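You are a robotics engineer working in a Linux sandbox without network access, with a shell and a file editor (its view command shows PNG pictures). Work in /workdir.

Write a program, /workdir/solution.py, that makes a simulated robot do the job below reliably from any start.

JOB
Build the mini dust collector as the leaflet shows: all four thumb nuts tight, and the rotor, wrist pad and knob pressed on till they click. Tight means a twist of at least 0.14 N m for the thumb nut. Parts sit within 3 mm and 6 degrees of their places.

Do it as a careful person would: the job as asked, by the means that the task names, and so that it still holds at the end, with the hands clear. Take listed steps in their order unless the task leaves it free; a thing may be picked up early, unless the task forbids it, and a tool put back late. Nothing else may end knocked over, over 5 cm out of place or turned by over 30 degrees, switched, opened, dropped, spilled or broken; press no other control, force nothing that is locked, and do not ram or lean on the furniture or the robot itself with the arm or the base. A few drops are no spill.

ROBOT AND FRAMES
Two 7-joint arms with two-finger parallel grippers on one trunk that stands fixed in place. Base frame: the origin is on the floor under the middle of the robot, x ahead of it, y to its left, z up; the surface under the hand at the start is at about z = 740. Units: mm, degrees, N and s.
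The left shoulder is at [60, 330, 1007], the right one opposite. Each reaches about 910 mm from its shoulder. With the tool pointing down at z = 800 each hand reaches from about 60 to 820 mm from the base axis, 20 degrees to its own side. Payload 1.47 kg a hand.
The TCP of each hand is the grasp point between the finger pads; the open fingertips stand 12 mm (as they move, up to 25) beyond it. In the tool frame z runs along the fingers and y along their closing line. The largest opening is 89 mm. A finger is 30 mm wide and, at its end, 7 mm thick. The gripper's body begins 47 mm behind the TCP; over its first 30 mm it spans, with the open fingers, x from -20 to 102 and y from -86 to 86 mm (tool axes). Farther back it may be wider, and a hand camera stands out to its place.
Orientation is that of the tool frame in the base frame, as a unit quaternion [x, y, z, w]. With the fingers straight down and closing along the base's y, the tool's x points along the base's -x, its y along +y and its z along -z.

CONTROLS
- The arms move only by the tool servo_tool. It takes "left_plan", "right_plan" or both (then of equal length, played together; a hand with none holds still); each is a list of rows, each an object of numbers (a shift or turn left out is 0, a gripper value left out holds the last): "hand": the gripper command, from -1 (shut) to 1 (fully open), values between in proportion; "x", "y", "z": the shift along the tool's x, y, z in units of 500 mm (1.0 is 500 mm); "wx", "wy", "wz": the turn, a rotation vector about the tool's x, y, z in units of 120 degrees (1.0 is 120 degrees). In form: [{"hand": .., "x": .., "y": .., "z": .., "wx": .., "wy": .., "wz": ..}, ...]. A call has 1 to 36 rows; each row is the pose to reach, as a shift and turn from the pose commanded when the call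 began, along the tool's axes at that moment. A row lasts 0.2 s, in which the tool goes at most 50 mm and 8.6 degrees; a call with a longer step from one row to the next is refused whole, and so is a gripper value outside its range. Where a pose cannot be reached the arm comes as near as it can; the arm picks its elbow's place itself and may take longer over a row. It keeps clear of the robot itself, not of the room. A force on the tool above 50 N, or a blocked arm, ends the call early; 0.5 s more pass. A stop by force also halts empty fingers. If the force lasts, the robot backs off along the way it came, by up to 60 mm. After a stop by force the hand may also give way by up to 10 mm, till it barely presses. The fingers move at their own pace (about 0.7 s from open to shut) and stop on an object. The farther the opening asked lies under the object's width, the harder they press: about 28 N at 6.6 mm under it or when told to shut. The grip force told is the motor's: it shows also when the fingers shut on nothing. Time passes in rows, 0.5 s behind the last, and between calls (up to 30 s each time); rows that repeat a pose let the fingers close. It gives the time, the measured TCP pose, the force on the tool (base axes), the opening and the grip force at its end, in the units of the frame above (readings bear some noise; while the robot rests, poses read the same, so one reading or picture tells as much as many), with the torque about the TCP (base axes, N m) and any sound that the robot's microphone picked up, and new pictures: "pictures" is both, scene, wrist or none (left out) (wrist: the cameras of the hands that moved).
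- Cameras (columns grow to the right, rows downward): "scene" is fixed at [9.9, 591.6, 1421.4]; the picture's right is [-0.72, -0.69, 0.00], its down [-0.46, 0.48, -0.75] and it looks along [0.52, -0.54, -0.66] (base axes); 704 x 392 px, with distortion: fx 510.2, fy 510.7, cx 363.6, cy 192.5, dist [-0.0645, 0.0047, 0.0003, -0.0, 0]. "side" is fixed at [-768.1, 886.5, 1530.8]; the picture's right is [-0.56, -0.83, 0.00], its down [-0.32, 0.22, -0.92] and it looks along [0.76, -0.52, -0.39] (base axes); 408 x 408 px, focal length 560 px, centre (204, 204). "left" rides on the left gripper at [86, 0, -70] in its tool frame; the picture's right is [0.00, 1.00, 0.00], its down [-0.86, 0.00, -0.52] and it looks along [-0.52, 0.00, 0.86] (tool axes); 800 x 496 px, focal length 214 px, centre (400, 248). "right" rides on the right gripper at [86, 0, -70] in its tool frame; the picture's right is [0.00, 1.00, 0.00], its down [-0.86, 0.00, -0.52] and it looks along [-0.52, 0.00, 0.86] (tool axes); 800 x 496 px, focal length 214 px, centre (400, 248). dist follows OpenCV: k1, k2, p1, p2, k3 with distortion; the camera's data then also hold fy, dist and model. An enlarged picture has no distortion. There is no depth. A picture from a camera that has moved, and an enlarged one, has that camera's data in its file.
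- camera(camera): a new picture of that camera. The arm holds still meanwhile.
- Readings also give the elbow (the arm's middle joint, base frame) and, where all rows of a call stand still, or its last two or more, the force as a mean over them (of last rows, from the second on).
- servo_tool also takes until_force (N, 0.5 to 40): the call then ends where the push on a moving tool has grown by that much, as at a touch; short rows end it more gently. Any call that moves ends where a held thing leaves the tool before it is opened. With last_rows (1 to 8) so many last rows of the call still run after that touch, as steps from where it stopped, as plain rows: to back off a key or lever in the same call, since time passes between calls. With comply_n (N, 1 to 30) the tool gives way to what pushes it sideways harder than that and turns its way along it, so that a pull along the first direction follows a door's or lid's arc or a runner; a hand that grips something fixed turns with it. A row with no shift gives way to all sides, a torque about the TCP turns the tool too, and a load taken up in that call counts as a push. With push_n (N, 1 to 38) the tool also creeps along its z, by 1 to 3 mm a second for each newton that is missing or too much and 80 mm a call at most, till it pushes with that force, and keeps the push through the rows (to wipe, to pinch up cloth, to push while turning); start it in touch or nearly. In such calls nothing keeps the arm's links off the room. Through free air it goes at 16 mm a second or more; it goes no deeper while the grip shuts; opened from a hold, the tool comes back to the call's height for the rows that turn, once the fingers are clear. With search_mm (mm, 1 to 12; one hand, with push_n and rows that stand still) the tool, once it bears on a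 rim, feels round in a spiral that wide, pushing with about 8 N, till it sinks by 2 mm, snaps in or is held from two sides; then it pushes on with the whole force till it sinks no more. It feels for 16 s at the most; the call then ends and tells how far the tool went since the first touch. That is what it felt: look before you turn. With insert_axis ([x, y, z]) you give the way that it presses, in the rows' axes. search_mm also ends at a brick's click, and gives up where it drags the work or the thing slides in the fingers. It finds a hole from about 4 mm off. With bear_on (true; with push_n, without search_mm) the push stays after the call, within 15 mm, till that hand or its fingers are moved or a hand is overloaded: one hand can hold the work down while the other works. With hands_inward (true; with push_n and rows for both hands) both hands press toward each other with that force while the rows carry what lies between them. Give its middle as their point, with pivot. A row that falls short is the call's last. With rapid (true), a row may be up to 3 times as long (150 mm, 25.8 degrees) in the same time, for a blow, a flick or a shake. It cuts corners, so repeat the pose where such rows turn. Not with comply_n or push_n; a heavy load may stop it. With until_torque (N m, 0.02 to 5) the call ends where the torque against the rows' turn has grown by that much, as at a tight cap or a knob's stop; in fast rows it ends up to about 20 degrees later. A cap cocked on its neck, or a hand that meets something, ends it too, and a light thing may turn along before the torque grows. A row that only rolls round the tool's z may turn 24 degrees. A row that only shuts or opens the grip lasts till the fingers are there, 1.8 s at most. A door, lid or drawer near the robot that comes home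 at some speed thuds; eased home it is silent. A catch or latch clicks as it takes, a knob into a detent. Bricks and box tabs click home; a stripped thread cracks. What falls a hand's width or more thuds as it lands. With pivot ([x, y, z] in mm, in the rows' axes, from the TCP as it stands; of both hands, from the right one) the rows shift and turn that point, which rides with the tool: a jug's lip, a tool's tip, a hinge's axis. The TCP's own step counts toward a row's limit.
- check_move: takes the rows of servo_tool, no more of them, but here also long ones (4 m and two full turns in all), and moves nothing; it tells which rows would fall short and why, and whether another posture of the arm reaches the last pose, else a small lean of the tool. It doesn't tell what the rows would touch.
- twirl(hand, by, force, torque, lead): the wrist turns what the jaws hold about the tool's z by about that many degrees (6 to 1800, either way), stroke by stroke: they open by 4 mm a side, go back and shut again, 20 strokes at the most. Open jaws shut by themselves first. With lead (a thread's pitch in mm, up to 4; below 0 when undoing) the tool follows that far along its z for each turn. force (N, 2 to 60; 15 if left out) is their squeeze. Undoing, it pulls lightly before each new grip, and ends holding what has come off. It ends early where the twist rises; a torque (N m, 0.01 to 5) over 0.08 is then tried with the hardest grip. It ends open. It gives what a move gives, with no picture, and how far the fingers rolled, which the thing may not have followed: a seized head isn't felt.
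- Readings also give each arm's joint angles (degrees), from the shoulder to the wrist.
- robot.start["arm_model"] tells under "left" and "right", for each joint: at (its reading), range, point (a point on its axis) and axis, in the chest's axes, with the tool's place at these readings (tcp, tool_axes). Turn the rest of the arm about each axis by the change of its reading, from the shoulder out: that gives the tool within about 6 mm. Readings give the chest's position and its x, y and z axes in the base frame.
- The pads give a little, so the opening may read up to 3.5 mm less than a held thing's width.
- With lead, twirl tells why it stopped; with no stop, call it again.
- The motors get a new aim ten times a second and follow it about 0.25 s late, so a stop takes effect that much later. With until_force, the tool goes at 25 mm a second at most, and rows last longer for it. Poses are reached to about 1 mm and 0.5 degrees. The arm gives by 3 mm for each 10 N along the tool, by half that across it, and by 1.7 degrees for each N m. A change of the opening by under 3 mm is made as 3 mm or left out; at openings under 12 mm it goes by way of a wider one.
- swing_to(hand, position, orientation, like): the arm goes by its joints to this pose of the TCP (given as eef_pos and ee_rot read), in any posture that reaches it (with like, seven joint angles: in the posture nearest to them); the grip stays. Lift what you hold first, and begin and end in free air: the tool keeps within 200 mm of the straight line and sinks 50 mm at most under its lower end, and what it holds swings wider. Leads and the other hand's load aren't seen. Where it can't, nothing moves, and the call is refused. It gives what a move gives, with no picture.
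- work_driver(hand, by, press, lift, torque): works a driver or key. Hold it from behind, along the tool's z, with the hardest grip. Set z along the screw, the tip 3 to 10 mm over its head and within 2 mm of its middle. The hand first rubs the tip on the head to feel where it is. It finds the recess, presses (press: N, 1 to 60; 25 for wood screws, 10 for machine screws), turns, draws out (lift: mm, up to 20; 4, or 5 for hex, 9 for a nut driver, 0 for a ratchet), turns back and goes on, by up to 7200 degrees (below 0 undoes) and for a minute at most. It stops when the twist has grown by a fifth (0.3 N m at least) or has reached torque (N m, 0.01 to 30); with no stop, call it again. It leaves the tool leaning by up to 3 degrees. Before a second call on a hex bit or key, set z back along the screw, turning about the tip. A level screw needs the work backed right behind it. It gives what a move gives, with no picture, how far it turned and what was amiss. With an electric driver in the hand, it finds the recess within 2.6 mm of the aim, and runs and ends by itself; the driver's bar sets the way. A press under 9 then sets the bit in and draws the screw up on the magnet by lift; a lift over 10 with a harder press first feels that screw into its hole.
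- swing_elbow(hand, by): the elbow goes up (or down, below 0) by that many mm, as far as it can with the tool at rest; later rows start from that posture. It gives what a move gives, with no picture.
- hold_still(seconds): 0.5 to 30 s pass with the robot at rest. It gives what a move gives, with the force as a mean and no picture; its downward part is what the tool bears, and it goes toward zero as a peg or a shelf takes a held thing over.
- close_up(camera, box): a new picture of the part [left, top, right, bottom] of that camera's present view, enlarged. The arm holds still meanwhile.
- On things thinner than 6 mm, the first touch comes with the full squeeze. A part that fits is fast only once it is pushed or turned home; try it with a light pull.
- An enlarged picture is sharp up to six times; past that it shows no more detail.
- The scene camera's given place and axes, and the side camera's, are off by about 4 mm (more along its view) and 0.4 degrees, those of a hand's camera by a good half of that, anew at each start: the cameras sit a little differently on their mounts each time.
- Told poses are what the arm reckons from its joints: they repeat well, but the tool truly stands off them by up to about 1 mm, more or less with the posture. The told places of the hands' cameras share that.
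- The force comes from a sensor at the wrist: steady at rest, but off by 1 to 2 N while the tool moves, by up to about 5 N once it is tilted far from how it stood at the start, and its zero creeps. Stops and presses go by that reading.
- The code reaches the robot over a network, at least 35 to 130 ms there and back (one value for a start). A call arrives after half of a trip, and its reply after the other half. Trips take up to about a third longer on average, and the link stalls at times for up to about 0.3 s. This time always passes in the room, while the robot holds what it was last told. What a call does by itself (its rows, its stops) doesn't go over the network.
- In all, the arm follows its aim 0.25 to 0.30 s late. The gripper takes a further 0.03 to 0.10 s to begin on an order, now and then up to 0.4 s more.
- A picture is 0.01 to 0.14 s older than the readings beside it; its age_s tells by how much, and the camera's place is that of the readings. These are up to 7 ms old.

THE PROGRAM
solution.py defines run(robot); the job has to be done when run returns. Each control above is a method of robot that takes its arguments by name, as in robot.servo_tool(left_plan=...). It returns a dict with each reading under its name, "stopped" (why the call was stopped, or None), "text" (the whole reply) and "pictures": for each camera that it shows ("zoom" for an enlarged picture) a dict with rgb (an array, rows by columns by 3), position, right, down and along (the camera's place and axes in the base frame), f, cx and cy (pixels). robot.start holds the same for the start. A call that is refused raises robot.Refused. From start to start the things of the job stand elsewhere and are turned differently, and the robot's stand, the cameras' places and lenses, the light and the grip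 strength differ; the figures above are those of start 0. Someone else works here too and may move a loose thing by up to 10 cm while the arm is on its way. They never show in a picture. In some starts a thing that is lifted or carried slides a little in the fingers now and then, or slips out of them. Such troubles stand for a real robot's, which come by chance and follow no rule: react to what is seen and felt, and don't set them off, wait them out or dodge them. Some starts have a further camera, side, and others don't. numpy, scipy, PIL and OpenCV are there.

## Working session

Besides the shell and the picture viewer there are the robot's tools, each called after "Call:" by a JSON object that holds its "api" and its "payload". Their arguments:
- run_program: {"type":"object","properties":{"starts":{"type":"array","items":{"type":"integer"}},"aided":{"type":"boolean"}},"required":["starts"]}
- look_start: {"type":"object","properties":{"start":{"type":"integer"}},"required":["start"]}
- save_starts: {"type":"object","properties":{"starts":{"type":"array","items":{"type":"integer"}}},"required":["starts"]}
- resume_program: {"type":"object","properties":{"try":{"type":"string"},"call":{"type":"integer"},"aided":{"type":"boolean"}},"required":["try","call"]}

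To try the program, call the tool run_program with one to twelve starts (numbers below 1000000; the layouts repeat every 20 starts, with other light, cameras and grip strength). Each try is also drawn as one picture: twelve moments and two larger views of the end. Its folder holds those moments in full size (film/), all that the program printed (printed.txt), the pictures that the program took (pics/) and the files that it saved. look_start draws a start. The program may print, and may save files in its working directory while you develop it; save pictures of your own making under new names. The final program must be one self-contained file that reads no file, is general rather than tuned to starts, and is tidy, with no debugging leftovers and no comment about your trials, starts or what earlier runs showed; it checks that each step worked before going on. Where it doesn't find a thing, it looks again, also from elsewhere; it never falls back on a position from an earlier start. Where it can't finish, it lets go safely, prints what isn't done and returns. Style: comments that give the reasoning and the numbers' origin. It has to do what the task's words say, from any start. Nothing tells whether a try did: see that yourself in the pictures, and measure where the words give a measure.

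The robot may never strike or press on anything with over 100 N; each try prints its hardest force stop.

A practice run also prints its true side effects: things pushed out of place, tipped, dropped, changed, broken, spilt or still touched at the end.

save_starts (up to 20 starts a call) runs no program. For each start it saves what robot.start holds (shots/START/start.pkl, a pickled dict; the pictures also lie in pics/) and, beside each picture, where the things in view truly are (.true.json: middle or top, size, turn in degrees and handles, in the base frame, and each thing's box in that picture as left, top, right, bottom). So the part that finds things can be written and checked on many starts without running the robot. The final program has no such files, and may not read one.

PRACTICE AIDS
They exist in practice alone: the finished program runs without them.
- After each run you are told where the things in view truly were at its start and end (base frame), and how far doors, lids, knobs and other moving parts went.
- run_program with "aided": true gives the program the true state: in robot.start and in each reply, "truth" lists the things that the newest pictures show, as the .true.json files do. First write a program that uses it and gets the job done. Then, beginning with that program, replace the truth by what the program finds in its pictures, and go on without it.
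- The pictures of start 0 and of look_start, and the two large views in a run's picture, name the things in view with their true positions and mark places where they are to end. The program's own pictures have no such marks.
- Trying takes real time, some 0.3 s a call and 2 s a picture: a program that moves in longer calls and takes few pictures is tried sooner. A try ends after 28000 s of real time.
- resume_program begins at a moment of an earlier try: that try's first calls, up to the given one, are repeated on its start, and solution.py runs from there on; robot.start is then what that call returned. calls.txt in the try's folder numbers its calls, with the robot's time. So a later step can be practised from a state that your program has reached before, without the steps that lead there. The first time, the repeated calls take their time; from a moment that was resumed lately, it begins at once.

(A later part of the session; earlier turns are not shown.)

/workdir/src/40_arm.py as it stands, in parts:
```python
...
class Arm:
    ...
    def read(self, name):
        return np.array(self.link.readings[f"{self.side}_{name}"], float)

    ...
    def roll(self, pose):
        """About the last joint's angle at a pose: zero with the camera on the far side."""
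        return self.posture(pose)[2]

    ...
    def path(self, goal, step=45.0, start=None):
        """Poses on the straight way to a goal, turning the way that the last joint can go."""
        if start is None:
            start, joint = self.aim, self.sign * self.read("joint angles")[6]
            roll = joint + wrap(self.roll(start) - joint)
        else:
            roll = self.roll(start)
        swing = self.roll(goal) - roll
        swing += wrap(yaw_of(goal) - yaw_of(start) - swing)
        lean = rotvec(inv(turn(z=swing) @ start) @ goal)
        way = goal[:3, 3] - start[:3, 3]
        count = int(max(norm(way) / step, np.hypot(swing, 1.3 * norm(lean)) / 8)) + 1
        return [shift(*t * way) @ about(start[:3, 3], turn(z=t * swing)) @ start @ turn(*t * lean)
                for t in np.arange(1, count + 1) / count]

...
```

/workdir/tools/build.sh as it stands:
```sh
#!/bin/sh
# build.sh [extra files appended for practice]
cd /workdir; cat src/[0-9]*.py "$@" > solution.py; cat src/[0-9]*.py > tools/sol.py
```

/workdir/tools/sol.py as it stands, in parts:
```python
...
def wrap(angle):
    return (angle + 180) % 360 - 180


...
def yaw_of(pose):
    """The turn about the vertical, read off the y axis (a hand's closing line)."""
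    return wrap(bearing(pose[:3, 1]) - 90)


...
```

```bash
cd /workdir && python3 - <<'E'
p='src/40_arm.py'
s=open(p).read()
s=s.replace('''        swing = self.roll(goal) - roll
        swing += wrap(yaw_of(goal) - yaw_of(start) - swing)
''','''        swing = wrap(yaw_of(goal) - yaw_of(start))
        if abs(swing) > 20:
            swing += 360 * round((self.roll(goal) - roll - swing) / 360)
''')
open(p,'w').write(s)
E
sh tools/build.sh src/dev_log.py src/ex4.py; python3 tools/fake.py 0 2 3 5 7 8 9 12 13 14
```

```text
q7 -182.26183607349222
q7 -187.29591501121038
q7 -193.095051122328
q7 -199.70016274289222
q7 -207.07949553728432
q7 -215.09387313333335
q7 -223.4851049303634
q7 -231.9101181312865
q7 -240.01772497457821
q7 -240.01772497457821
q7 -240.01772497457821
q7 -240.01772497457821
q7 -240.01772497457821
q7 -240.01772497457821
q7 -240.01772497457821
q7 -240.01772497457821
q7 -240.01772497457821
q7 -240.01772497457821
q7 -238.4911216274584
q7 -237.28994185880677
q7 -236.78079539995227
q7 -229.52504339995224
q7 -222.2692913999522
q7 -215.01355139995215
q7 -215.01355139995215
q7 -215.01355139995215
q7 -215.01355086556057
q7 -209.13344662015393
q7 -203.15625341203352
q7 -197.2100677698269
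q7 -191.41907437547107
q7 -185.88889710356275
q7 -183.24705290750106
q7 -191.18865290750105
q7 -199.13025290750105
q7 -207.071864907501
q7 -215.013464907501
q7 -215.013464907501
q7 -215.013464907501
q7 -215.01346381967622
q7 -209.43364717442185
q7 -203.95275717428015
q7 -198.6641591151804
q7 -193.6420941980248
q7 -188.93754573739594
q7 -195.4556217373959
q7 -201.97369773739595
q7 -208.4917737373959
q7 -215.00984973739585
q7 -215.00984973739585
q7 -215.00984973739585
q7 -215.00984731672978
q7 -222.62397306283472
q7 -230.26063723667303
q7 -237.84395774605812
q7 -237.84395774605812
q7 -237.84395774605812
q7 -237.84390273406237
q7 -240.38873422977898
q7 -242.58974841561863
q7 -244.50685154863518
q7 -246.18808301417837
q7 -246.95261527749952
q7 -246.95261527749952
q7 -246.95261527749952
q7 -246.95232610080305
q7 -243.39942342125008
q7 -239.96657259671989
q7 -236.67106378691406
q7 -244.44883978691408
q7 -252.2266157869141
q7 -260.00439178691397
q7 -267.78217978691407
q7 -275.5599557869141
q7 -283.337731786914
q7 -291.1155077869141
q7 -298.893283786914
q7 -306.67105978691404
q7 -314.44883578691406
q7 -322.22662378691405
q7 -330.00439978691406
q7 -337.7821757869141
q7 -345.5599517869141
q7 -353.337727786914
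q7 -361.115503786914
q7 -368.8933395064395
q7 -376.6711155064395
q7 -376.6711155064395
q7 -376.6711155064395
q7 -376.6710018415854
q7 -373.1831601473
q7 -369.59306196321313
q7 -365.925379240148
q7 -362.2083703321375
q7 -360.3408961579663
q7 -360.3408961579663
q7 -360.3408961579663
q7 -360.34086470221666
q7 -363.7612382878525
q7 -367.3698601073776
q7 -371.15182740661794
q7 -375.0847849084141
q7 -379.13894689706217
q7 -383.2779075216729
q7 -387.46022974057155
q7 -391.64180322525544
q7 -395.778559032213
q7 -399.82921377594585
q7 -391.82920977594586
q7 -383.82921777594584
q7 -375.82921377594585
q7 -367.82920977594586
q7 -359.82921777594584
q7 -359.82921777594584
q7 -359.82921777594584
q7 -359.828813569977
q7 -363.6664709375257
q7 -367.47150596944334
q7 -371.21148990522465
q7 -373.04780772477557
q7 -373.04780772477557
q7 -373.04780772477557
q7 -373.04790135579833
q7 -378.03593053358645
q7 -383.1707591794898
q7 -388.48657105637994
q7 -394.02864700377654
q7 -399.85791565788315
q7 -399.85791565788315
q7 -399.85791565788315
q7 -399.85726882784604
q7 -395.36331023257856
q7 -390.30779908985494
q7 -384.67266043242716
q7 -381.6425885217725
q7 -381.6425885217725
q7 -381.6425885217725
q7 -381.6428814458625
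q7 -386.05259629595525
q7 -390.80934829211446
q7 -395.8828082516119
q7 -401.2189768814925
q7 -403.9622021310628
q7 -396.1553141310628
q7 -388.3484141310628
q7 -380.5415261310628
q7 -372.7346261310628
q7 -364.9277381310628
q7 -357.1208381310628
q7 -349.3139501310628
q7 -341.5070501310628
q7 -333.7001621310628
q7 -325.8932621310628
q7 -318.0863741310628
q7 -310.2794741310628
q7 -302.4725861310628
q7 -294.6656861310628
q7 -286.8590889745782
q7 -279.05218897457814
q7 -271.2453009745781
q7 -263.43840097457814
q7 -255.63151297457807
q7 -247.82461297457814
q7 -240.01772497457807
q7 -240.01772497457807
q7 -240.01772497457807
0 101.6 2.7
q7 -182.97162626302392
q7 -191.56697634026418
q7 -199.95339325035386
q7 -203.96248897457824
q7 -211.16683297457823
q7 -218.3711889745782
q7 -225.57553297457818
q7 -232.77988897457814
q7 -239.98423297457813
q7 -239.98423297457813
q7 -239.98423297457813
q7 -239.98423297457813
q7 -239.98423297457813
q7 -239.98423297457813
q7 -239.98423297457813
q7 -239.98423297457813
q7 -239.98423297457813
q7 -180.37173238994302
q7 -187.89786437402955
q7 -195.85610506083805
q7 -203.9624889745782
q7 -211.1668329745782
q7 -218.37118897457816
q7 -225.57553297457815
q7 -232.7798889745781
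q7 -239.9842329745781
q7 -239.9842329745781
q7 -239.9842329745781
q7 -239.9842329745781
q7 -239.9842329745781
q7 -239.9842329745781
q7 -239.9842329745781
q7 -239.9842329745781
q7 -239.9842329745781
q7 -239.98423297457813
q7 -230.72605902596533
q7 -222.42572579311772
q7 -214.99668312302273
q7 -214.99668312302273
q7 -214.99668312302273
q7 -214.99668309502962
q7 -208.82650476313412
q7 -202.88802366415413
q7 -197.28667937602367
q7 -192.09134790058337
q7 -187.33515946595352
q7 -185.1238622424698
q7 -192.59547024246987
q7 -200.06707824246982
q7 -207.53868624246988
q7 -215.01029424246983
q7 -215.01029424246983
q7 -215.01029424246983
q7 -215.01029404903372
q7 -210.02265305266835
q7 -205.29218293976143
q7 -200.8585163077523
q7 -196.7424822777359
q7 -192.94904324835952
q7 -200.30452724835945
q7 -207.6600112483595
q7 -215.01548324835946
q7 -215.01548324835946
q7 -215.01548324835946
q7 -215.01548153907
q7 -218.45540088422726
q7 -225.34576297711962
q7 -232.24566667784663
q7 -239.14953778337494
q7 -242.60120439090323
q7 -242.60120439090323
q7 -242.60120439090323
q7 -242.60124397566742
q7 -244.40960416072502
q7 -246.00741515879596
q7 -247.4273268996303
q7 -247.4273268996303
q7 -247.4273268996303
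q7 -247.4273187806766
q7 -248.88724361285264
q7 -256.5795556128526
q7 -264.2718556128526
q7 -271.9641676128525
q7 -279.65647961285265
q7 -287.3487796128526
q7 -295.0410916128526
q7 -302.7334036128526
q7 -310.42570361285254
q7 -318.1180156128527
q7 -325.8103276128526
q7 -333.5026276128525
q7 -341.19493961285264
q7 -348.88725161285254
q7 -348.88725161285254
q7 -348.88725161285254
q7 -348.8867691177861
q7 -352.45378883545027
q7 -356.08055374768594
q7 -359.7390005916525
q7 -359.7390005916525
q7 -359.7390005916525
q7 -359.7386907655616
q7 -359.00467085371156
q7 -358.1762453077721
q7 -358.1762453077721
q7 -358.1762453077721
q7 -358.1764419734826
q7 -362.0364902412497
q7 -365.87815510226835
q7 -369.66758474484993
q7 -369.66758474484993
q7 -369.66758474484993
q7 -369.66800749435333
q7 -374.3964960554549
q7 -374.3964960554549
q7 -374.3964960554549
q7 -374.3967022903082
q7 -370.60875605124704
q7 -366.7247749976026
q7 -362.7778068109079
q7 -362.7778068109079
q7 -362.7778068109079
q7 -362.7775333036341
q7 -366.76192192692974
q7 -368.824356096736
q7 -368.824356096736
q7 -368.824356096736
q7 -368.82480697604365
q7 -364.7216391795174
q7 -360.56944951397907
q7 -356.4112931069342
q7 -356.4112931069342
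q7 -356.4112931069342
q7 -356.41103732430213
q7 -353.7807797740626
q7 -347.11410777406263
q7 -340.44744777406265
q7 -333.7807757740626
q7 -333.7807757740626
q7 -333.7807757740626
q7 -333.78093302125774
q7 -337.7624457210321
q7 -341.9834048473822
q7 -346.4164004546758
q7 -346.4164004546758
q7 -346.4164004546758
q7 -346.41642886356226
q7 -350.233831085525
q7 -352.178127813889
q7 -352.178127813889
q7 -352.178127813889
q7 -352.17814459179215
q7 -347.53852987738867
q7 -343.05889582853774
q7 -338.78254822650615
q7 -338.78254822650615
q7 -338.78254822650615
q7 -338.78259020949974
q7 -335.7845108273442
q7 -334.16144119407863
q7 -334.16144119407863
q7 -334.16144119407863
q7 -334.16149595397565
q7 -338.67211394850756
q7 -343.4775044788903
q7 -348.5338819460568
q7 -348.5338819460568
q7 -348.5338819460568
q7 -348.53390914296506
q7 -352.81703358529603
q7 -356.72277789366206
q7 -356.72277789366206
q7 -356.72277789366206
q7 -356.72278502687516
q7 -351.9605493914877
q7 -347.3073157016703
q7 -342.81796303511055
q7 -342.81796303511055
q7 -342.81796303511055
q7 -342.8179983083055
q7 -341.208945812976
q7 -340.48765505478855
q7 -340.48765505478855
q7 -340.48765505478855
q7 -340.4876908145517
q7 -344.46211274607094
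q7 -348.5957201876648
q7 -352.85302252671556
q7 -352.85302252671556
q7 -352.85302252671556
q7 -352.853036548625
q7 -352.1376781713569
q7 -351.52325940621324
q7 -351.52325940621324
q7 -351.52325940621324
q7 -351.52327367536043
q7 -347.8771001593965
q7 -344.3278274426831
q7 -340.8976376245007
q7 -340.8976376245007
q7 -340.8976376245007
q7 -340.89766788935765
q7 -341.95750027478005
q7 -341.95750027478005
q7 -341.95750027478005
q7 -341.9575273833292
q7 -345.21746920369446
q7 -348.5782205371845
q7 -352.02046420192994
q7 -352.02046420192994
q7 -352.02046420192994
q7 -352.0204768567752
q7 -353.53627131834696
q7 -355.2564977806512
q7 -357.22167250495204
q7 -359.4823439381046
q7 -362.1016696212937
q7 -365.15831765120925
q7 -368.7492057315169
q7 -372.99080197159583
q7 -378.0161692334748
q7 -383.96241021773653
q7 -375.96361821773644
q7 -367.96482621773646
q7 -359.9660342177365
q7 -351.9672422177365
q7 -343.9684502177364
q7 -335.96965821773654
q7 -327.97086621773644
q7 -319.97207421773646
q7 -311.9732822177365
q7 -303.9745689745781
q7 -295.97577697457814
q7 -287.97698497457816
q7 -279.9781929745782
q7 -271.9794009745781
q7 -263.9806089745782
q7 -255.98181697457812
q7 -247.98302497457814
q7 -239.98423297457816
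q7 -239.98423297457816
q7 -239.98423297457816
q7 -239.9842329745781
q7 -238.45763562454925
q7 -237.25644763885663
q7 -236.7473018465667
q7 -229.4947778465666
q7 -222.24226584656657
q7 -214.98974184656657
q7 -214.98974184656657
q7 -214.98974184656657
q7 -214.98974286556057
q7 -209.1096348174646
q7 -203.13244459479637
q7 -197.18625779969517
q7 -191.39526769684875
q7 -185.86508709585593
q7 -183.22324502798898
q7 -191.16874502798902
q7 -199.11424502798894
q7 -207.05975702798895
q7 -215.005257027989
q7 -215.005257027989
q7 -215.005257027989
q7 -215.00525581967628
q7 -209.42544261778056
q7 -203.9445502071597
q7 -198.65595589092703
q7 -193.63388849132542
q7 -188.92933760684474
q7 -195.45072560684474
q7 -201.9721256068447
q7 -208.49351360684472
q7 -215.0149136068447
q7 -215.0149136068447
q7 -215.0149136068447
q7 -215.01491131672975
q7 -217.80273408847626
q7 -220.2377784459805
q7 -222.3756955533675
q7 -224.26274829783205
q7 -225.12443084556838
q7 -233.1161908455685
q7 -241.10796284556835
q7 -249.09972284556846
q7 -257.09148284556835
q7 -265.08325484556843
q7 -273.07501484556843
q7 -281.0667868455684
q7 -289.0585468455684
q7 -297.0503068455684
q7 -305.0420788455685
q7 -313.03383884556837
q7 -321.0255988455685
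q7 -329.01737084556834
q7 -337.00913084556845
q7 -345.00064882624207
q7 -352.99242082624215
q7 -352.99242082624215
q7 -352.99242082624215
q7 -352.9921831867935
q7 -356.86160855884447
q7 -360.7598516461458
q7 -364.65108446722576
q7 -368.49984350481947
q7 -370.3977951576051
q7 -370.3977951576051
q7 -370.3977951576051
q7 -370.39762073439016
q7 -369.7370422837833
q7 -368.97617375524163
q7 -368.0906278611862
q7 -367.5912725199402
q7 -367.5912725199402
q7 -367.5912725199402
q7 -367.59098156195085
q7 -372.46433720960493
q7 -377.1614711830866
q7 -381.6326941623989
q7 -385.843751249125
q7 -387.8451558663375
q7 -387.8451558663375
q7 -387.8451558663375
q7 -387.8450132505513
q7 -388.8553626345153
q7 -390.72981336902416
q7 -392.42887340149167
q7 -393.9734438809564
q7 -394.69358254155276
q7 -388.0269105415528
q7 -381.36025054155283
q7 -374.69357854155277
q7 -368.0269185415529
q7 -361.36024654155284
q7 -354.6935745415528
q7 -354.6935745415528
q7 -354.69358654155275
q7 -354.6933875212589
q7 -358.13017099794655
q7 -361.5804393193692
q7 -365.0192825146983
q7 -366.72674007574216
q7 -366.72674007574216
q7 -366.72674007574216
q7 -366.72699941532534
q7 -365.8713141982734
q7 -364.90184458989035
q7 -363.79496273757655
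q7 -362.52025975963574
q7 -361.0380424164429
q7 -361.0380424164429
q7 -361.0380424164429
q7 -361.0387560801343
q7 -365.85358101637684
q7 -370.5870221337206
q7 -375.17895034928523
q7 -377.4058961696043
q7 -377.4058961696043
q7 -377.4058961696043
q7 -377.4057488172802
q7 -375.96253835676004
q7 -374.2926898893282
q7 -372.3419219038088
q7 -370.038723440192
q7 -367.2880418865696
q7 -365.7066776899497
q7 -363.96267953414605
q7 -356.214039534146
q7 -348.465399534146
q7 -340.716759534146
q7 -332.96811953414607
q7 -325.21947953414605
q7 -317.470839534146
q7 -309.72218753414603
q7 -301.973547534146
q7 -294.224907534146
q7 -286.4762675341461
q7 -278.72762753414605
q7 -270.97898753414603
q7 -263.23016497457826
q7 -255.48152497457824
q7 -247.7328849745782
q7 -239.9842449745782
q7 -239.9842449745782
q7 -239.9842449745782
2 109.6 2.7
q7 -180.47860461653133
q7 -184.44187854102242
q7 -189.05015243819545
q7 -194.3986685274509
q7 -200.5632829161046
q7 -203.96252981483698
q7 -211.16844811058613
q7 -218.37435814675993
q7 -225.5802770702521
q7 -232.7861959351039
q7 -239.99211616656916
q7 -239.99211616656916
q7 -239.99211616656916
q7 -239.99211713879683
q7 -239.99211713879683
q7 -239.99211713879683
q7 -239.99211713879683
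q7 -239.99211713879683
q7 -239.99211713879683
q7 -184.0925954686162
q7 -191.90288410478445
q7 -200.0096564782374
q7 -204.0771216479119
q7 -211.26011680955173
q7 -218.44311880686473
q7 -225.6261057351777
q7 -232.80911661208722
q7 -239.99211685474938
q7 -239.99211685474938
q7 -239.99211685474938
q7 -239.99212062371112
q7 -239.99212062371112
q7 -239.99212062371112
q7 -239.99212062371112
q7 -239.99212062371112
q7 -239.99212062371112
q7 -239.99211713879683
q7 -230.73186092387093
q7 -222.42945268744822
q7 -214.99833475322916
q7 -214.99833475322916
q7 -214.99833475322916
q7 -214.99833925924858
q7 -208.82816288354124
q7 -202.8896737295572
q7 -197.28833146942267
q7 -192.09300315725054
q7 -187.336821183203
q7 -185.12552121736857
q7 -192.5954252173685
q7 -200.06532921736854
q7 -207.53523321736859
q7 -215.0051492173686
q7 -215.0051492173686
q7 -215.0051492173686
q7 -215.00514621325257
q7 -210.01750618722937
q7 -205.28703403361177
q7 -200.85336808598035
q7 -196.7373343866843
q7 -192.94389418623504
q7 -200.2985141862351
q7 -207.6531221862351
q7 -215.00774218623505
q7 -215.00774218623505
q7 -215.00774218623505
q7 -215.00774170328881
q7 -217.72392483043083
q7 -223.19146406972547
q7 -228.71028038097788
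q7 -234.286343055463
q7 -237.09795265101738
q7 -237.09795284195908
q7 -237.09795284195908
q7 -237.0979154568847
q7 -239.55287567505192
q7 -241.6956061878644
q7 -243.57712350114807
q7 -243.57712350114807
q7 -243.57712350114807
q7 -243.57713302125134
q7 -246.90593524952985
q7 -246.90593524952985
q7 -246.90593524952985
q7 -246.90569240683178
q7 -248.53697722425042
q7 -249.9619432412904
q7 -251.21592770291088
q7 -251.21592770291088
q7 -251.21592770291088
q7 -251.2157442012245
q7 -254.68582719136063
q7 -258.2867315297392
q7 -260.12945694768064
q7 -260.12945695996996
q7 -260.12945695996996
q7 -260.12964762756883
q7 -259.47801290518953
q7 -258.7354497858006
q7 -257.88179744672914
q7 -257.88179744672914
q7 -257.88179744672914
q7 -257.88200369633296
q7 -255.83718116397665
q7 -255.83718116397665
q7 -255.83718116397665
q7 -255.83729226947514
q7 -256.9130348306552
q7 -257.83918103293104
q7 -258.644511577749
q7 -258.644511577749
q7 -258.644511577749
q7 -258.644450620321
q7 -262.5521523618262
< truncated lines 668-2262 >
...764
q7 -250.75322940854764
q7 -250.75320871201015
q7 -241.10617244512272
q7 -231.52455107531645
q7 -222.00777251924293
q7 -212.55487979594508
q7 -203.16458912877656
q7 -193.8353721050813
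q7 -184.5654520571396
9 107.4 2.8
q7 -181.40763579781375
q7 -188.68433516539537
q7 -196.28733554899858
q7 -203.96248897457812
q7 -211.17804097457824
q7 -218.39358097457816
q7 -225.60913297457816
q7 -232.8246729745782
q7 -240.0402249745782
q7 -240.0402249745782
q7 -240.0402249745782
q7 -240.0402249745782
q7 -240.0402249745782
q7 -240.0402249745782
q7 -240.0402249745782
q7 -240.0402249745782
q7 -240.0402249745782
q7 -180.70308962484242
q7 -188.13319724593512
q7 -195.97709267827
q7 -203.96220390238014
q7 -211.16492160385351
q7 -218.36760818620874
q7 -225.57027373930842
q7 -232.77290149895467
q7 -239.97550587266815
q7 -239.97550587266815
q7 -239.97550587266815
q7 -239.975509791787
q7 -239.975509791787
q7 -239.975509791787
q7 -239.975509791787
q7 -239.975509791787
q7 -239.975509791787
q7 -240.0402249745782
q7 -230.77210050777896
q7 -222.46179253924353
q7 -215.0228106138861
q7 -215.0228106138861
q7 -215.0228106138861
q7 -215.0228070950296
q7 -208.8526304407429
q7 -202.91414729601317
q7 -197.31280381936503
q7 -192.1174724487773
q7 -187.36128188181257
q7 -185.14998509018048
q7 -192.6131330901804
q7 -200.07629309018043
q7 -207.53944109018036
q7 -215.0025890901804
q7 -215.0025890901804
q7 -215.0025890901804
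q7 -215.00259004903373
q7 -210.0149500212295
q7 -205.28447485556816
q7 -200.85081413712155
q7 -196.7347782035292
q7 -192.9413387555662
q7 -200.2913507555663
q7 -207.64137475556626
q7 -214.99138675556625
q7 -214.99138675556625
q7 -214.99138675556625
q7 -214.99138553907002
q7 -218.06250381895458
q7 -224.29817746988087
q7 -230.66493434398475
q7 -237.17020971723568
q7 -243.82082663473406
q7 -243.82082663473406
q7 -243.82082663473406
q7 -243.8208866541339
q7 -245.79118748039272
q7 -247.50014346609223
q7 -248.99400547326817
q7 -248.99400547326817
q7 -248.99400547326817
q7 -248.99398890000404
q7 -252.2949186107987
q7 -255.8092354893133
q7 -255.8092354893133
q7 -255.8092354893133
q7 -255.80891293677664
q7 -256.82395310697325
q7 -257.7055851033988
q7 -258.47813563388695
q7 -258.47813563388695
q7 -258.47813563388695
q7 -258.4779835048346
q7 -261.6939486943204
q7 -265.04924355894934
q7 -265.04924355894934
q7 -265.04924355894934
q7 -265.0494316325752
q7 -264.7246765730679
q7 -264.3544769516925
q7 -263.9286023546422
q7 -263.9286023546422
q7 -263.9286023546422
q7 -263.92887579007095
q7 -261.1361476959421
q7 -261.1361476959421
q7 -261.1361476959421
q7 -261.1360702883021
q7 -260.4693200823708
q7 -259.69528234126005
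q7 -258.7861462231027
q7 -258.7861462231027
q7 -258.7861462231027
q7 -258.78639844718543
q7 -257.067679549427
q7 -256.2869663266018
q7 -256.2869663266018
q7 -256.2869663266018
q7 -256.2869039749505
q7 -255.09945733881455
q7 -253.6929610285422
q7 -252.0029055498144
q7 -252.0029055498144
q7 -252.0029055498144
q7 -252.00309323806096
q7 -252.73490715925186
q7 -253.15529553443776
q7 -253.15529553443776
q7 -253.15529553443776
q7 -253.1554319245165
q7 -254.95101286307408
q7 -256.4071985743627
q7 -257.6104610873813
q7 -257.6104610873813
q7 -257.6104610873813
q7 -257.6103857533508
q7 -262.46035448231714
q7 -264.71482751740336
q7 -264.71482751740336
q7 -264.71482751740336
q7 -264.7151398694871
q7 -265.1203392215049
q7 -265.46794034130437
q7 -265.7693892635034
q7 -265.7693892635034
q7 -265.7693892635034
q7 -265.7692964488091
q7 -259.29667640476407
q7 -252.82619590616957
q7 -246.35790044369298
q7 -246.35790044369298
q7 -246.35790044369298
q7 -246.35793527835676
q7 -247.82238027737947
q7 -249.12367449809824
q7 -250.28649259753672
q7 -250.28649259753672
q7 -250.28649259753672
q7 -250.28688843835118
q7 -250.9289178179754
q7 -251.65268037056762
q7 -251.65268037056762
q7 -251.65268037056762
q7 -251.65291108802444
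q7 -250.42007928892076
q7 -249.01760474548212
q7 -247.40996765528962
q7 -247.40996765528962
q7 -247.40996765528962
q7 -247.40973657428333
q7 -246.43292032401325
q7 -246.43292032401325
q7 -246.43292032401325
q7 -246.43295545200704
q7 -248.25681230298505
q7 -249.8296685735005
q7 -251.19804445311468
q7 -251.19804445311468
q7 -251.19804445311468
q7 -251.19851909764975
q7 -255.72534165275988
q7 -255.72534165275988
q7 -255.72534165275988
q7 -255.72557807664646
q7 -254.66658128271558
q7 -253.44260567738695
q7 -252.01326877980284
q7 -252.01326877980284
q7 -252.01326877980284
q7 -252.01303073279757
q7 -253.253117849516
q7 -253.253117849516
q7 -253.253117849516
q7 -253.25364339809153
q7 -251.83779558245055
q7 -250.17089715343377
q7 -248.18341940728692
q7 -248.18341940728692
q7 -248.18341940728692
q7 -248.18312167720717
q7 -252.45815641848696
q7 -257.21293001470974
q7 -262.456081236684
q7 -268.1657031868391
q7 -274.2794882878799
q7 -280.69031909270313
q7 -283.9625322940069
q7 -276.6421482940069
q7 -269.3217762940069
q7 -262.0013922940069
q7 -254.68102029400688
q7 -247.3606362940069
q7 -240.040264294007
q7 -240.040264294007
q7 -240.040264294007
q7 -239.975509791787
q7 -238.44890837839878
q7 -237.24772607011235
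q7 -236.73858244511817
q7 -229.48623844511818
q7 -222.23390644511815
q7 -214.98156244511816
q7 -214.98156244511816
q7 -214.98156244511816
q7 -214.98155968276936
q7 -209.10145477660402
q7 -203.12426737970182
q7 -197.17807377295745
q7 -191.3870846414798
q7 -185.8569065755676
q7 -183.21505868647765
q7 -191.15733068647765
q7 -199.09960268647765
q7 -207.04187468647766
q7 -214.98414668647766
q7 -214.98414668647766
q7 -214.98414668647766
q7 -214.98414863688495
q7 -209.40433065909943
q7 -203.92344547701342
q7 -198.6348462314012
q7 -193.6127801321086
q7 -188.9082305509725
q7 -195.4287185509725
q7 -201.9492065509725
q7 -208.4696945509725
q7 -214.9901825509725
q7 -214.9901825509725
q7 -214.9901825509725
q7 -214.99018013393848
q7 -216.60203376140535
q7 -217.97897274701475
q7 -219.16758203842167
q7 -220.20317486959337
q7 -228.1964828989642
q7 -236.18979089896416
q7 -244.1831108989642
q7 -252.17641889896416
q7 -260.1697268989641
q7 -268.16303489896416
q7 -276.1563428989642
q7 -284.1496508989642
q7 -292.1429708989642
q7 -300.1362788989642
q7 -308.12958689896413
q7 -316.1228948989642
q7 -324.11620289896416
q7 -332.1095228989642
q7 -340.10283089896416
q7 -348.09589594723434
q7 -348.09589594723434
q7 -348.09589594723434
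q7 -348.09565181459186
q7 -351.91020819727817
q7 -355.7982319828635
q7 -359.72535266089596
q7 -363.65504364769185
q7 -365.6093499655469
q7 -365.6093499655469
q7 -365.6093499655469
q7 -365.6091602979702
q7 -364.3766508591726
q7 -362.969482303287
q7 -362.18896121317164
q7 -362.18896121317164
q7 -362.18896121317164
q7 -362.18867460345757
q7 -366.79405047271314
q7 -371.3130500629885
q7 -375.6940742167619
q7 -379.89492142206666
q7 -381.9175947862708
q7 -381.9175947862708
q7 -381.9175947862708
q7 -381.9174356671833
q7 -382.7763946444986
q7 -384.5640727512084
q7 -386.44803557420414
q7 -387.42726938586065
q7 -387.4272694344088
q7 -387.4272694344088
q7 -387.42743800864594
q7 -391.1637262794462
q7 -394.6271923111258
q7 -397.8240497901744
q7 -399.3260806169494
q7 -399.3260806169494
q7 -399.3260806169494
q7 -399.32582294624865
q7 -400.3904337541479
q7 -401.6112865991771
q7 -403.02408770092075
q7 -404.6757836101003
q7 -405.6099974760582
q7 -405.60999747593314
q7 -405.60999747593314
q7 -405.6099018647528
q7 -401.63047940737874
q7 -397.09174830614256
q7 -391.93705231545175
q7 -389.11694730797865
q7 -389.11694730797865
q7 -389.11694730797865
q7 -389.11726963035187
q7 -392.9413796031714
q7 -397.1020668992677
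q7 -401.59609478079415
q7 -403.96259269423797
q7 -396.153688694238
q7 -388.344784694238
q7 -380.535880694238
q7 -372.72697669423803
q7 -364.91807269423794
q7 -357.10916869423795
q7 -349.30026469423797
q7 -341.491360694238
q7 -333.682456694238
q7 -325.873552694238
q7 -318.06464869423803
q7 -310.25574469423805
q7 -302.44684069423795
q7 -294.63793669423796
q7 -286.829032694238
q7 -279.0200297917871
q7 -271.211125791787
q7 -263.40222179178704
q7 -255.59331779178706
q7 -247.78441379178707
q7 -239.9755097917871
q7 -239.9755097917871
q7 -239.9755097917871
12 101.2 2.6
q7 -179.93861288461673
q7 -187.6176544792755
q7 -195.72647222174155
q7 -203.9625299392221
q7 -211.15487679687564
q7 -218.34722681883974
q7 -225.53958574080204
q7 -232.73193262569404
q7 -239.92429286668707
q7 -239.92429286668707
q7 -239.92429286668707
q7 -239.92429312335216
q7 -239.92429312335216
q7 -239.92429312335216
q7 -239.92429312335216
q7 -239.92429312335216
q7 -239.92429312335216
q7 -239.92429312335216
q7 -238.39768943857334
q7 -237.1965093689599
q7 -236.6873627781949
q7 -229.43963877819496
q7 -222.19192677819498
q7 -214.94420277819492
q7 -214.94420277819492
q7 -214.94420277819492
q7 -214.94420301433453
q7 -209.06409851575594
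q7 -203.08690524379298
q7 -197.14071974207636
q7 -191.34972666859184
q7 -185.8195505717848
q7 -183.17770270838784
q7 -191.12388670838774
q7 -199.07007070838787
q7 -207.01626670838775
q7 -214.96245070838788
q7 -214.96245070838788
q7 -214.96245070838788
q7 -214.96245196845027
q7 -209.38263341753336
q7 -203.90174759622786
q7 -198.61314768433826
q7 -193.59108714393855
q7 -188.88653072191332
q7 -195.41124272191323
q7 -201.93595472191325
q7 -208.46066672191327
q7 -214.98536672191332
q7 -214.98536672191332
q7 -214.98536672191332
q7 -214.98536746550369
q7 -218.32527582082648
q7 -221.26193277618685
q7 -223.8512702808342
q7 -226.1425658979118
q7 -228.1782669220182
q7 -235.88525492956293
q7 -243.59223092956287
q7 -251.299218929563
q7 -259.00620692956295
q7 -266.7131829295629
q7 -274.4201709295629
q7 -282.12714692956297
q7 -289.8341349295629
q7 -297.5411229295629
q7 -305.24809892956284
q7 -312.955086929563
q7 -320.6620749295629
q7 -328.36905092956295
q7 -336.07603892956297
q7 -336.07606621135426
q7 -336.07606621135426
q7 -336.07608587743823
q7 -339.63918195631516
q7 -343.37446871380064
q7 -347.26084237012367
q7 -351.26999205006916
q7 -353.3099262473162
q7 -353.3099262473162
q7 -353.3099262473162
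q7 -353.3101351082886
q7 -353.9375562327999
q7 -355.2954930139797
q7 -356.8092418959236
q7 -358.50473278540744
q7 -360.41321267042485
q7 -360.4132126960899
q7 -360.4132126960899
q7 -360.4134885897287
q7 -365.38001879125113
q7 -370.266952105296
q7 -375.0077382447689
q7 -377.305643158727
q7 -377.305643158727
q7 -377.305643158727
q7 -377.305190006114
q7 -376.1720772521411
q7 -375.2119933511292
q7 -374.38855195270605
q7 -373.6747981625398
q7 -373.35248846840784
q7 -373.35248846840784
q7 -373.35248846840784
q7 -373.35238916497565
q7 -370.021295673149
q7 -366.62040583133864
q7 -363.1720623066185
q7 -361.4376459932063
q7 -361.4376459932063
q7 -361.4376459932063
q7 -361.4380192712015
q7 -358.6299875654771
q7 -355.57084652766684
q7 -352.24526673081925
q7 -348.64231412172705
q7 -346.73521292577345
q7 -353.39079903915433
q7 -360.06901320383474
q7 -366.8381325873613
q7 -373.7592082313449
q7 -380.874157331529
q7 -388.1933303383323
q7 -385.66352518869337
q7 -383.4039745074782
q7 -381.3795789491287
q7 -379.5597864708502
q7 -378.71822995243406
q7 -378.71822995243406
q7 -378.71822995243406
q7 -378.7181859431147
q7 -375.1834829412211
q7 -371.52648519331615
q7 -367.7718764154049
q7 -363.94898837092865
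q7 -362.0220914086385
q7 -362.0220914086385
q7 -362.0220914086385
q7 -362.0221578881698
q7 -353.8960239528916
q7 -345.8734125491343
q7 -337.9674148380833
q7 -330.1779599420041
q7 -322.49421957992183
q7 -314.89772652147064
q7 -307.36560869674565
q7 -299.8734251261359
q7 -292.39763839116006
q7 -284.9174791744898
q7 -277.41641870361684
q7 -269.88300630195965
q7 -262.3111941453484
q7 -254.70018490936684
q7 -247.0536961220986
q7 -239.3788379346487
q7 -231.68469465591375
q7 -223.98079601226493
q7 -216.27569103176245
q7 -208.5758406955175
q7 -200.88502203345342
q7 -193.2039867745899
q7 -185.53091983517277
q7 -179.64113346571858
q7 -181.65191071076848
q7 -183.93676308629998
q7 -186.54683606514803
q7 -189.54338293858055
q7 -192.99848959494912
q7 -196.99432418070117
q7 -201.61928546441803
q7 -206.95832392689115
q7 -213.07442315093547
q7 -219.9794037688437
q7 -227.59840849500998
q7 -235.74341084243432
q7 -239.924081837493
q7 -239.924081837493
q7 -239.9242900856572
13 109.6 2.7
q7 -179.93253121910877
q7 -187.609510455356
q7 -195.7202987944573
q7 -203.96253136726565
q7 -211.16709294712095
q7 -218.37164696972158
q7 -225.57620990887355
q7 -232.7807727746924
q7 -239.9853490072023
q7 -239.9853490072023
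q7 -239.9853490072023
q7 -239.98534914336923
q7 -239.98534914336923
q7 -239.98534914336923
q7 -239.98534914336923
q7 -239.98534914336923
q7 -239.98534914336923
q7 -239.98534914336923
q7 -238.45874781785605
q7 -237.2575655923782
q7 -236.7484169908963
q7 -229.49560499089623
q7 -222.24279299089628
q7 -214.98998099089633
q7 -214.98998099089633
q7 -214.98998099089633
q7 -214.98998303435152
q7 -209.10987266728645
q7 -203.13268646197295
q7 -197.1864947021946
q7 -191.39551075950405
q7 -185.86532702462952
q7 -183.22348662316332
q7 -191.16767862316325
q7 -199.11185862316322
q7 -207.05605062316326
q7 -215.0002426231632
q7 -215.0002426231632
q7 -215.0002426231632
q7 -215.0002399884672
q7 -209.42042598639225
q7 -203.93953569129607
q7 -198.6509362445208
q7 -193.6288715818666
q7 -188.9243190235397
q7 -195.44510702353975
q7 -201.96589502353967
q7 -208.4866830235397
q7 -215.00747102353964
q7 -215.00747102353964
q7 -215.00747102353964
q7 -215.00747148552065
q7 -216.42848609205086
q7 -219.20624052402533
q7 -226.17515657308192
q7 -233.14407257308196
q7 -240.112988573082
q7 -247.08190457308203
q7 -247.08190457308203
q7 -247.08190457308203
q7 -247.08194226329962
q7 -248.90152003109378
q7 -250.463965527373
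q7 -251.81829264270718
q7 -253.0022312782124
q7 -253.53975781833626
q7 -253.53975781833626
q7 -253.53975781833626
q7 -253.5397728971677
q7 -252.60993349450538
q7 -251.86769533721323
q7 -251.3078419598473
q7 -250.91929565758502
q7 -250.68444426765151
q7 -250.68444426765151
q7 -250.68444426765151
q7 -250.68413534997464
q7 -249.20178085981908
q7 -247.48570271247306
q7 -245.47983923898366
q7 -243.1104604459675
q7 -241.76002905531922
q7 -241.76002905531922
q7 -241.76002905531922
q7 -241.7602374587244
q7 -243.08149699041095
q7 -244.87398204244832
q7 -247.09738630693832
q7 -249.66958857751192
q7 -252.46679676426444
q7 -253.9021333881835
q7 -253.9021333540529
q7 -253.9021333540529
q7 -253.90180204841144
q7 -255.54425037706923
q7 -256.88795262584426
q7 -258.0064631475907
q7 -258.4980150339851
q7 -258.4980150339851
q7 -258.4980150339851
q7 -258.49778790292737
q7 -254.01601000680853
q7 -249.76677127024448
q7 -245.7752874863702
q7 -245.7752874863702
q7 -245.7752874863702
q7 -245.7753262005699
q7 -247.44012068530924
q7 -248.90067205405694
q7 -250.190793517364
q7 -250.78062596025677
q7 -250.78062596025677
q7 -250.78062596025677
q7 -250.780401595831
q7 -251.48737214075254
q7 -252.29354469513282
q7 -253.22096721302853
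q7 -254.29861621247392
q7 -255.56521652214838
q7 -257.0735954865979
q7 -258.89744772357176
q7 -261.1421132951659
q7 -263.96222257264344
q7 -255.96983857264343
q7 -247.9774545726434
q7 -239.98508257264348
q7 -239.98508257264348
q7 -239.98508257264348
14 93.8 2.6
```

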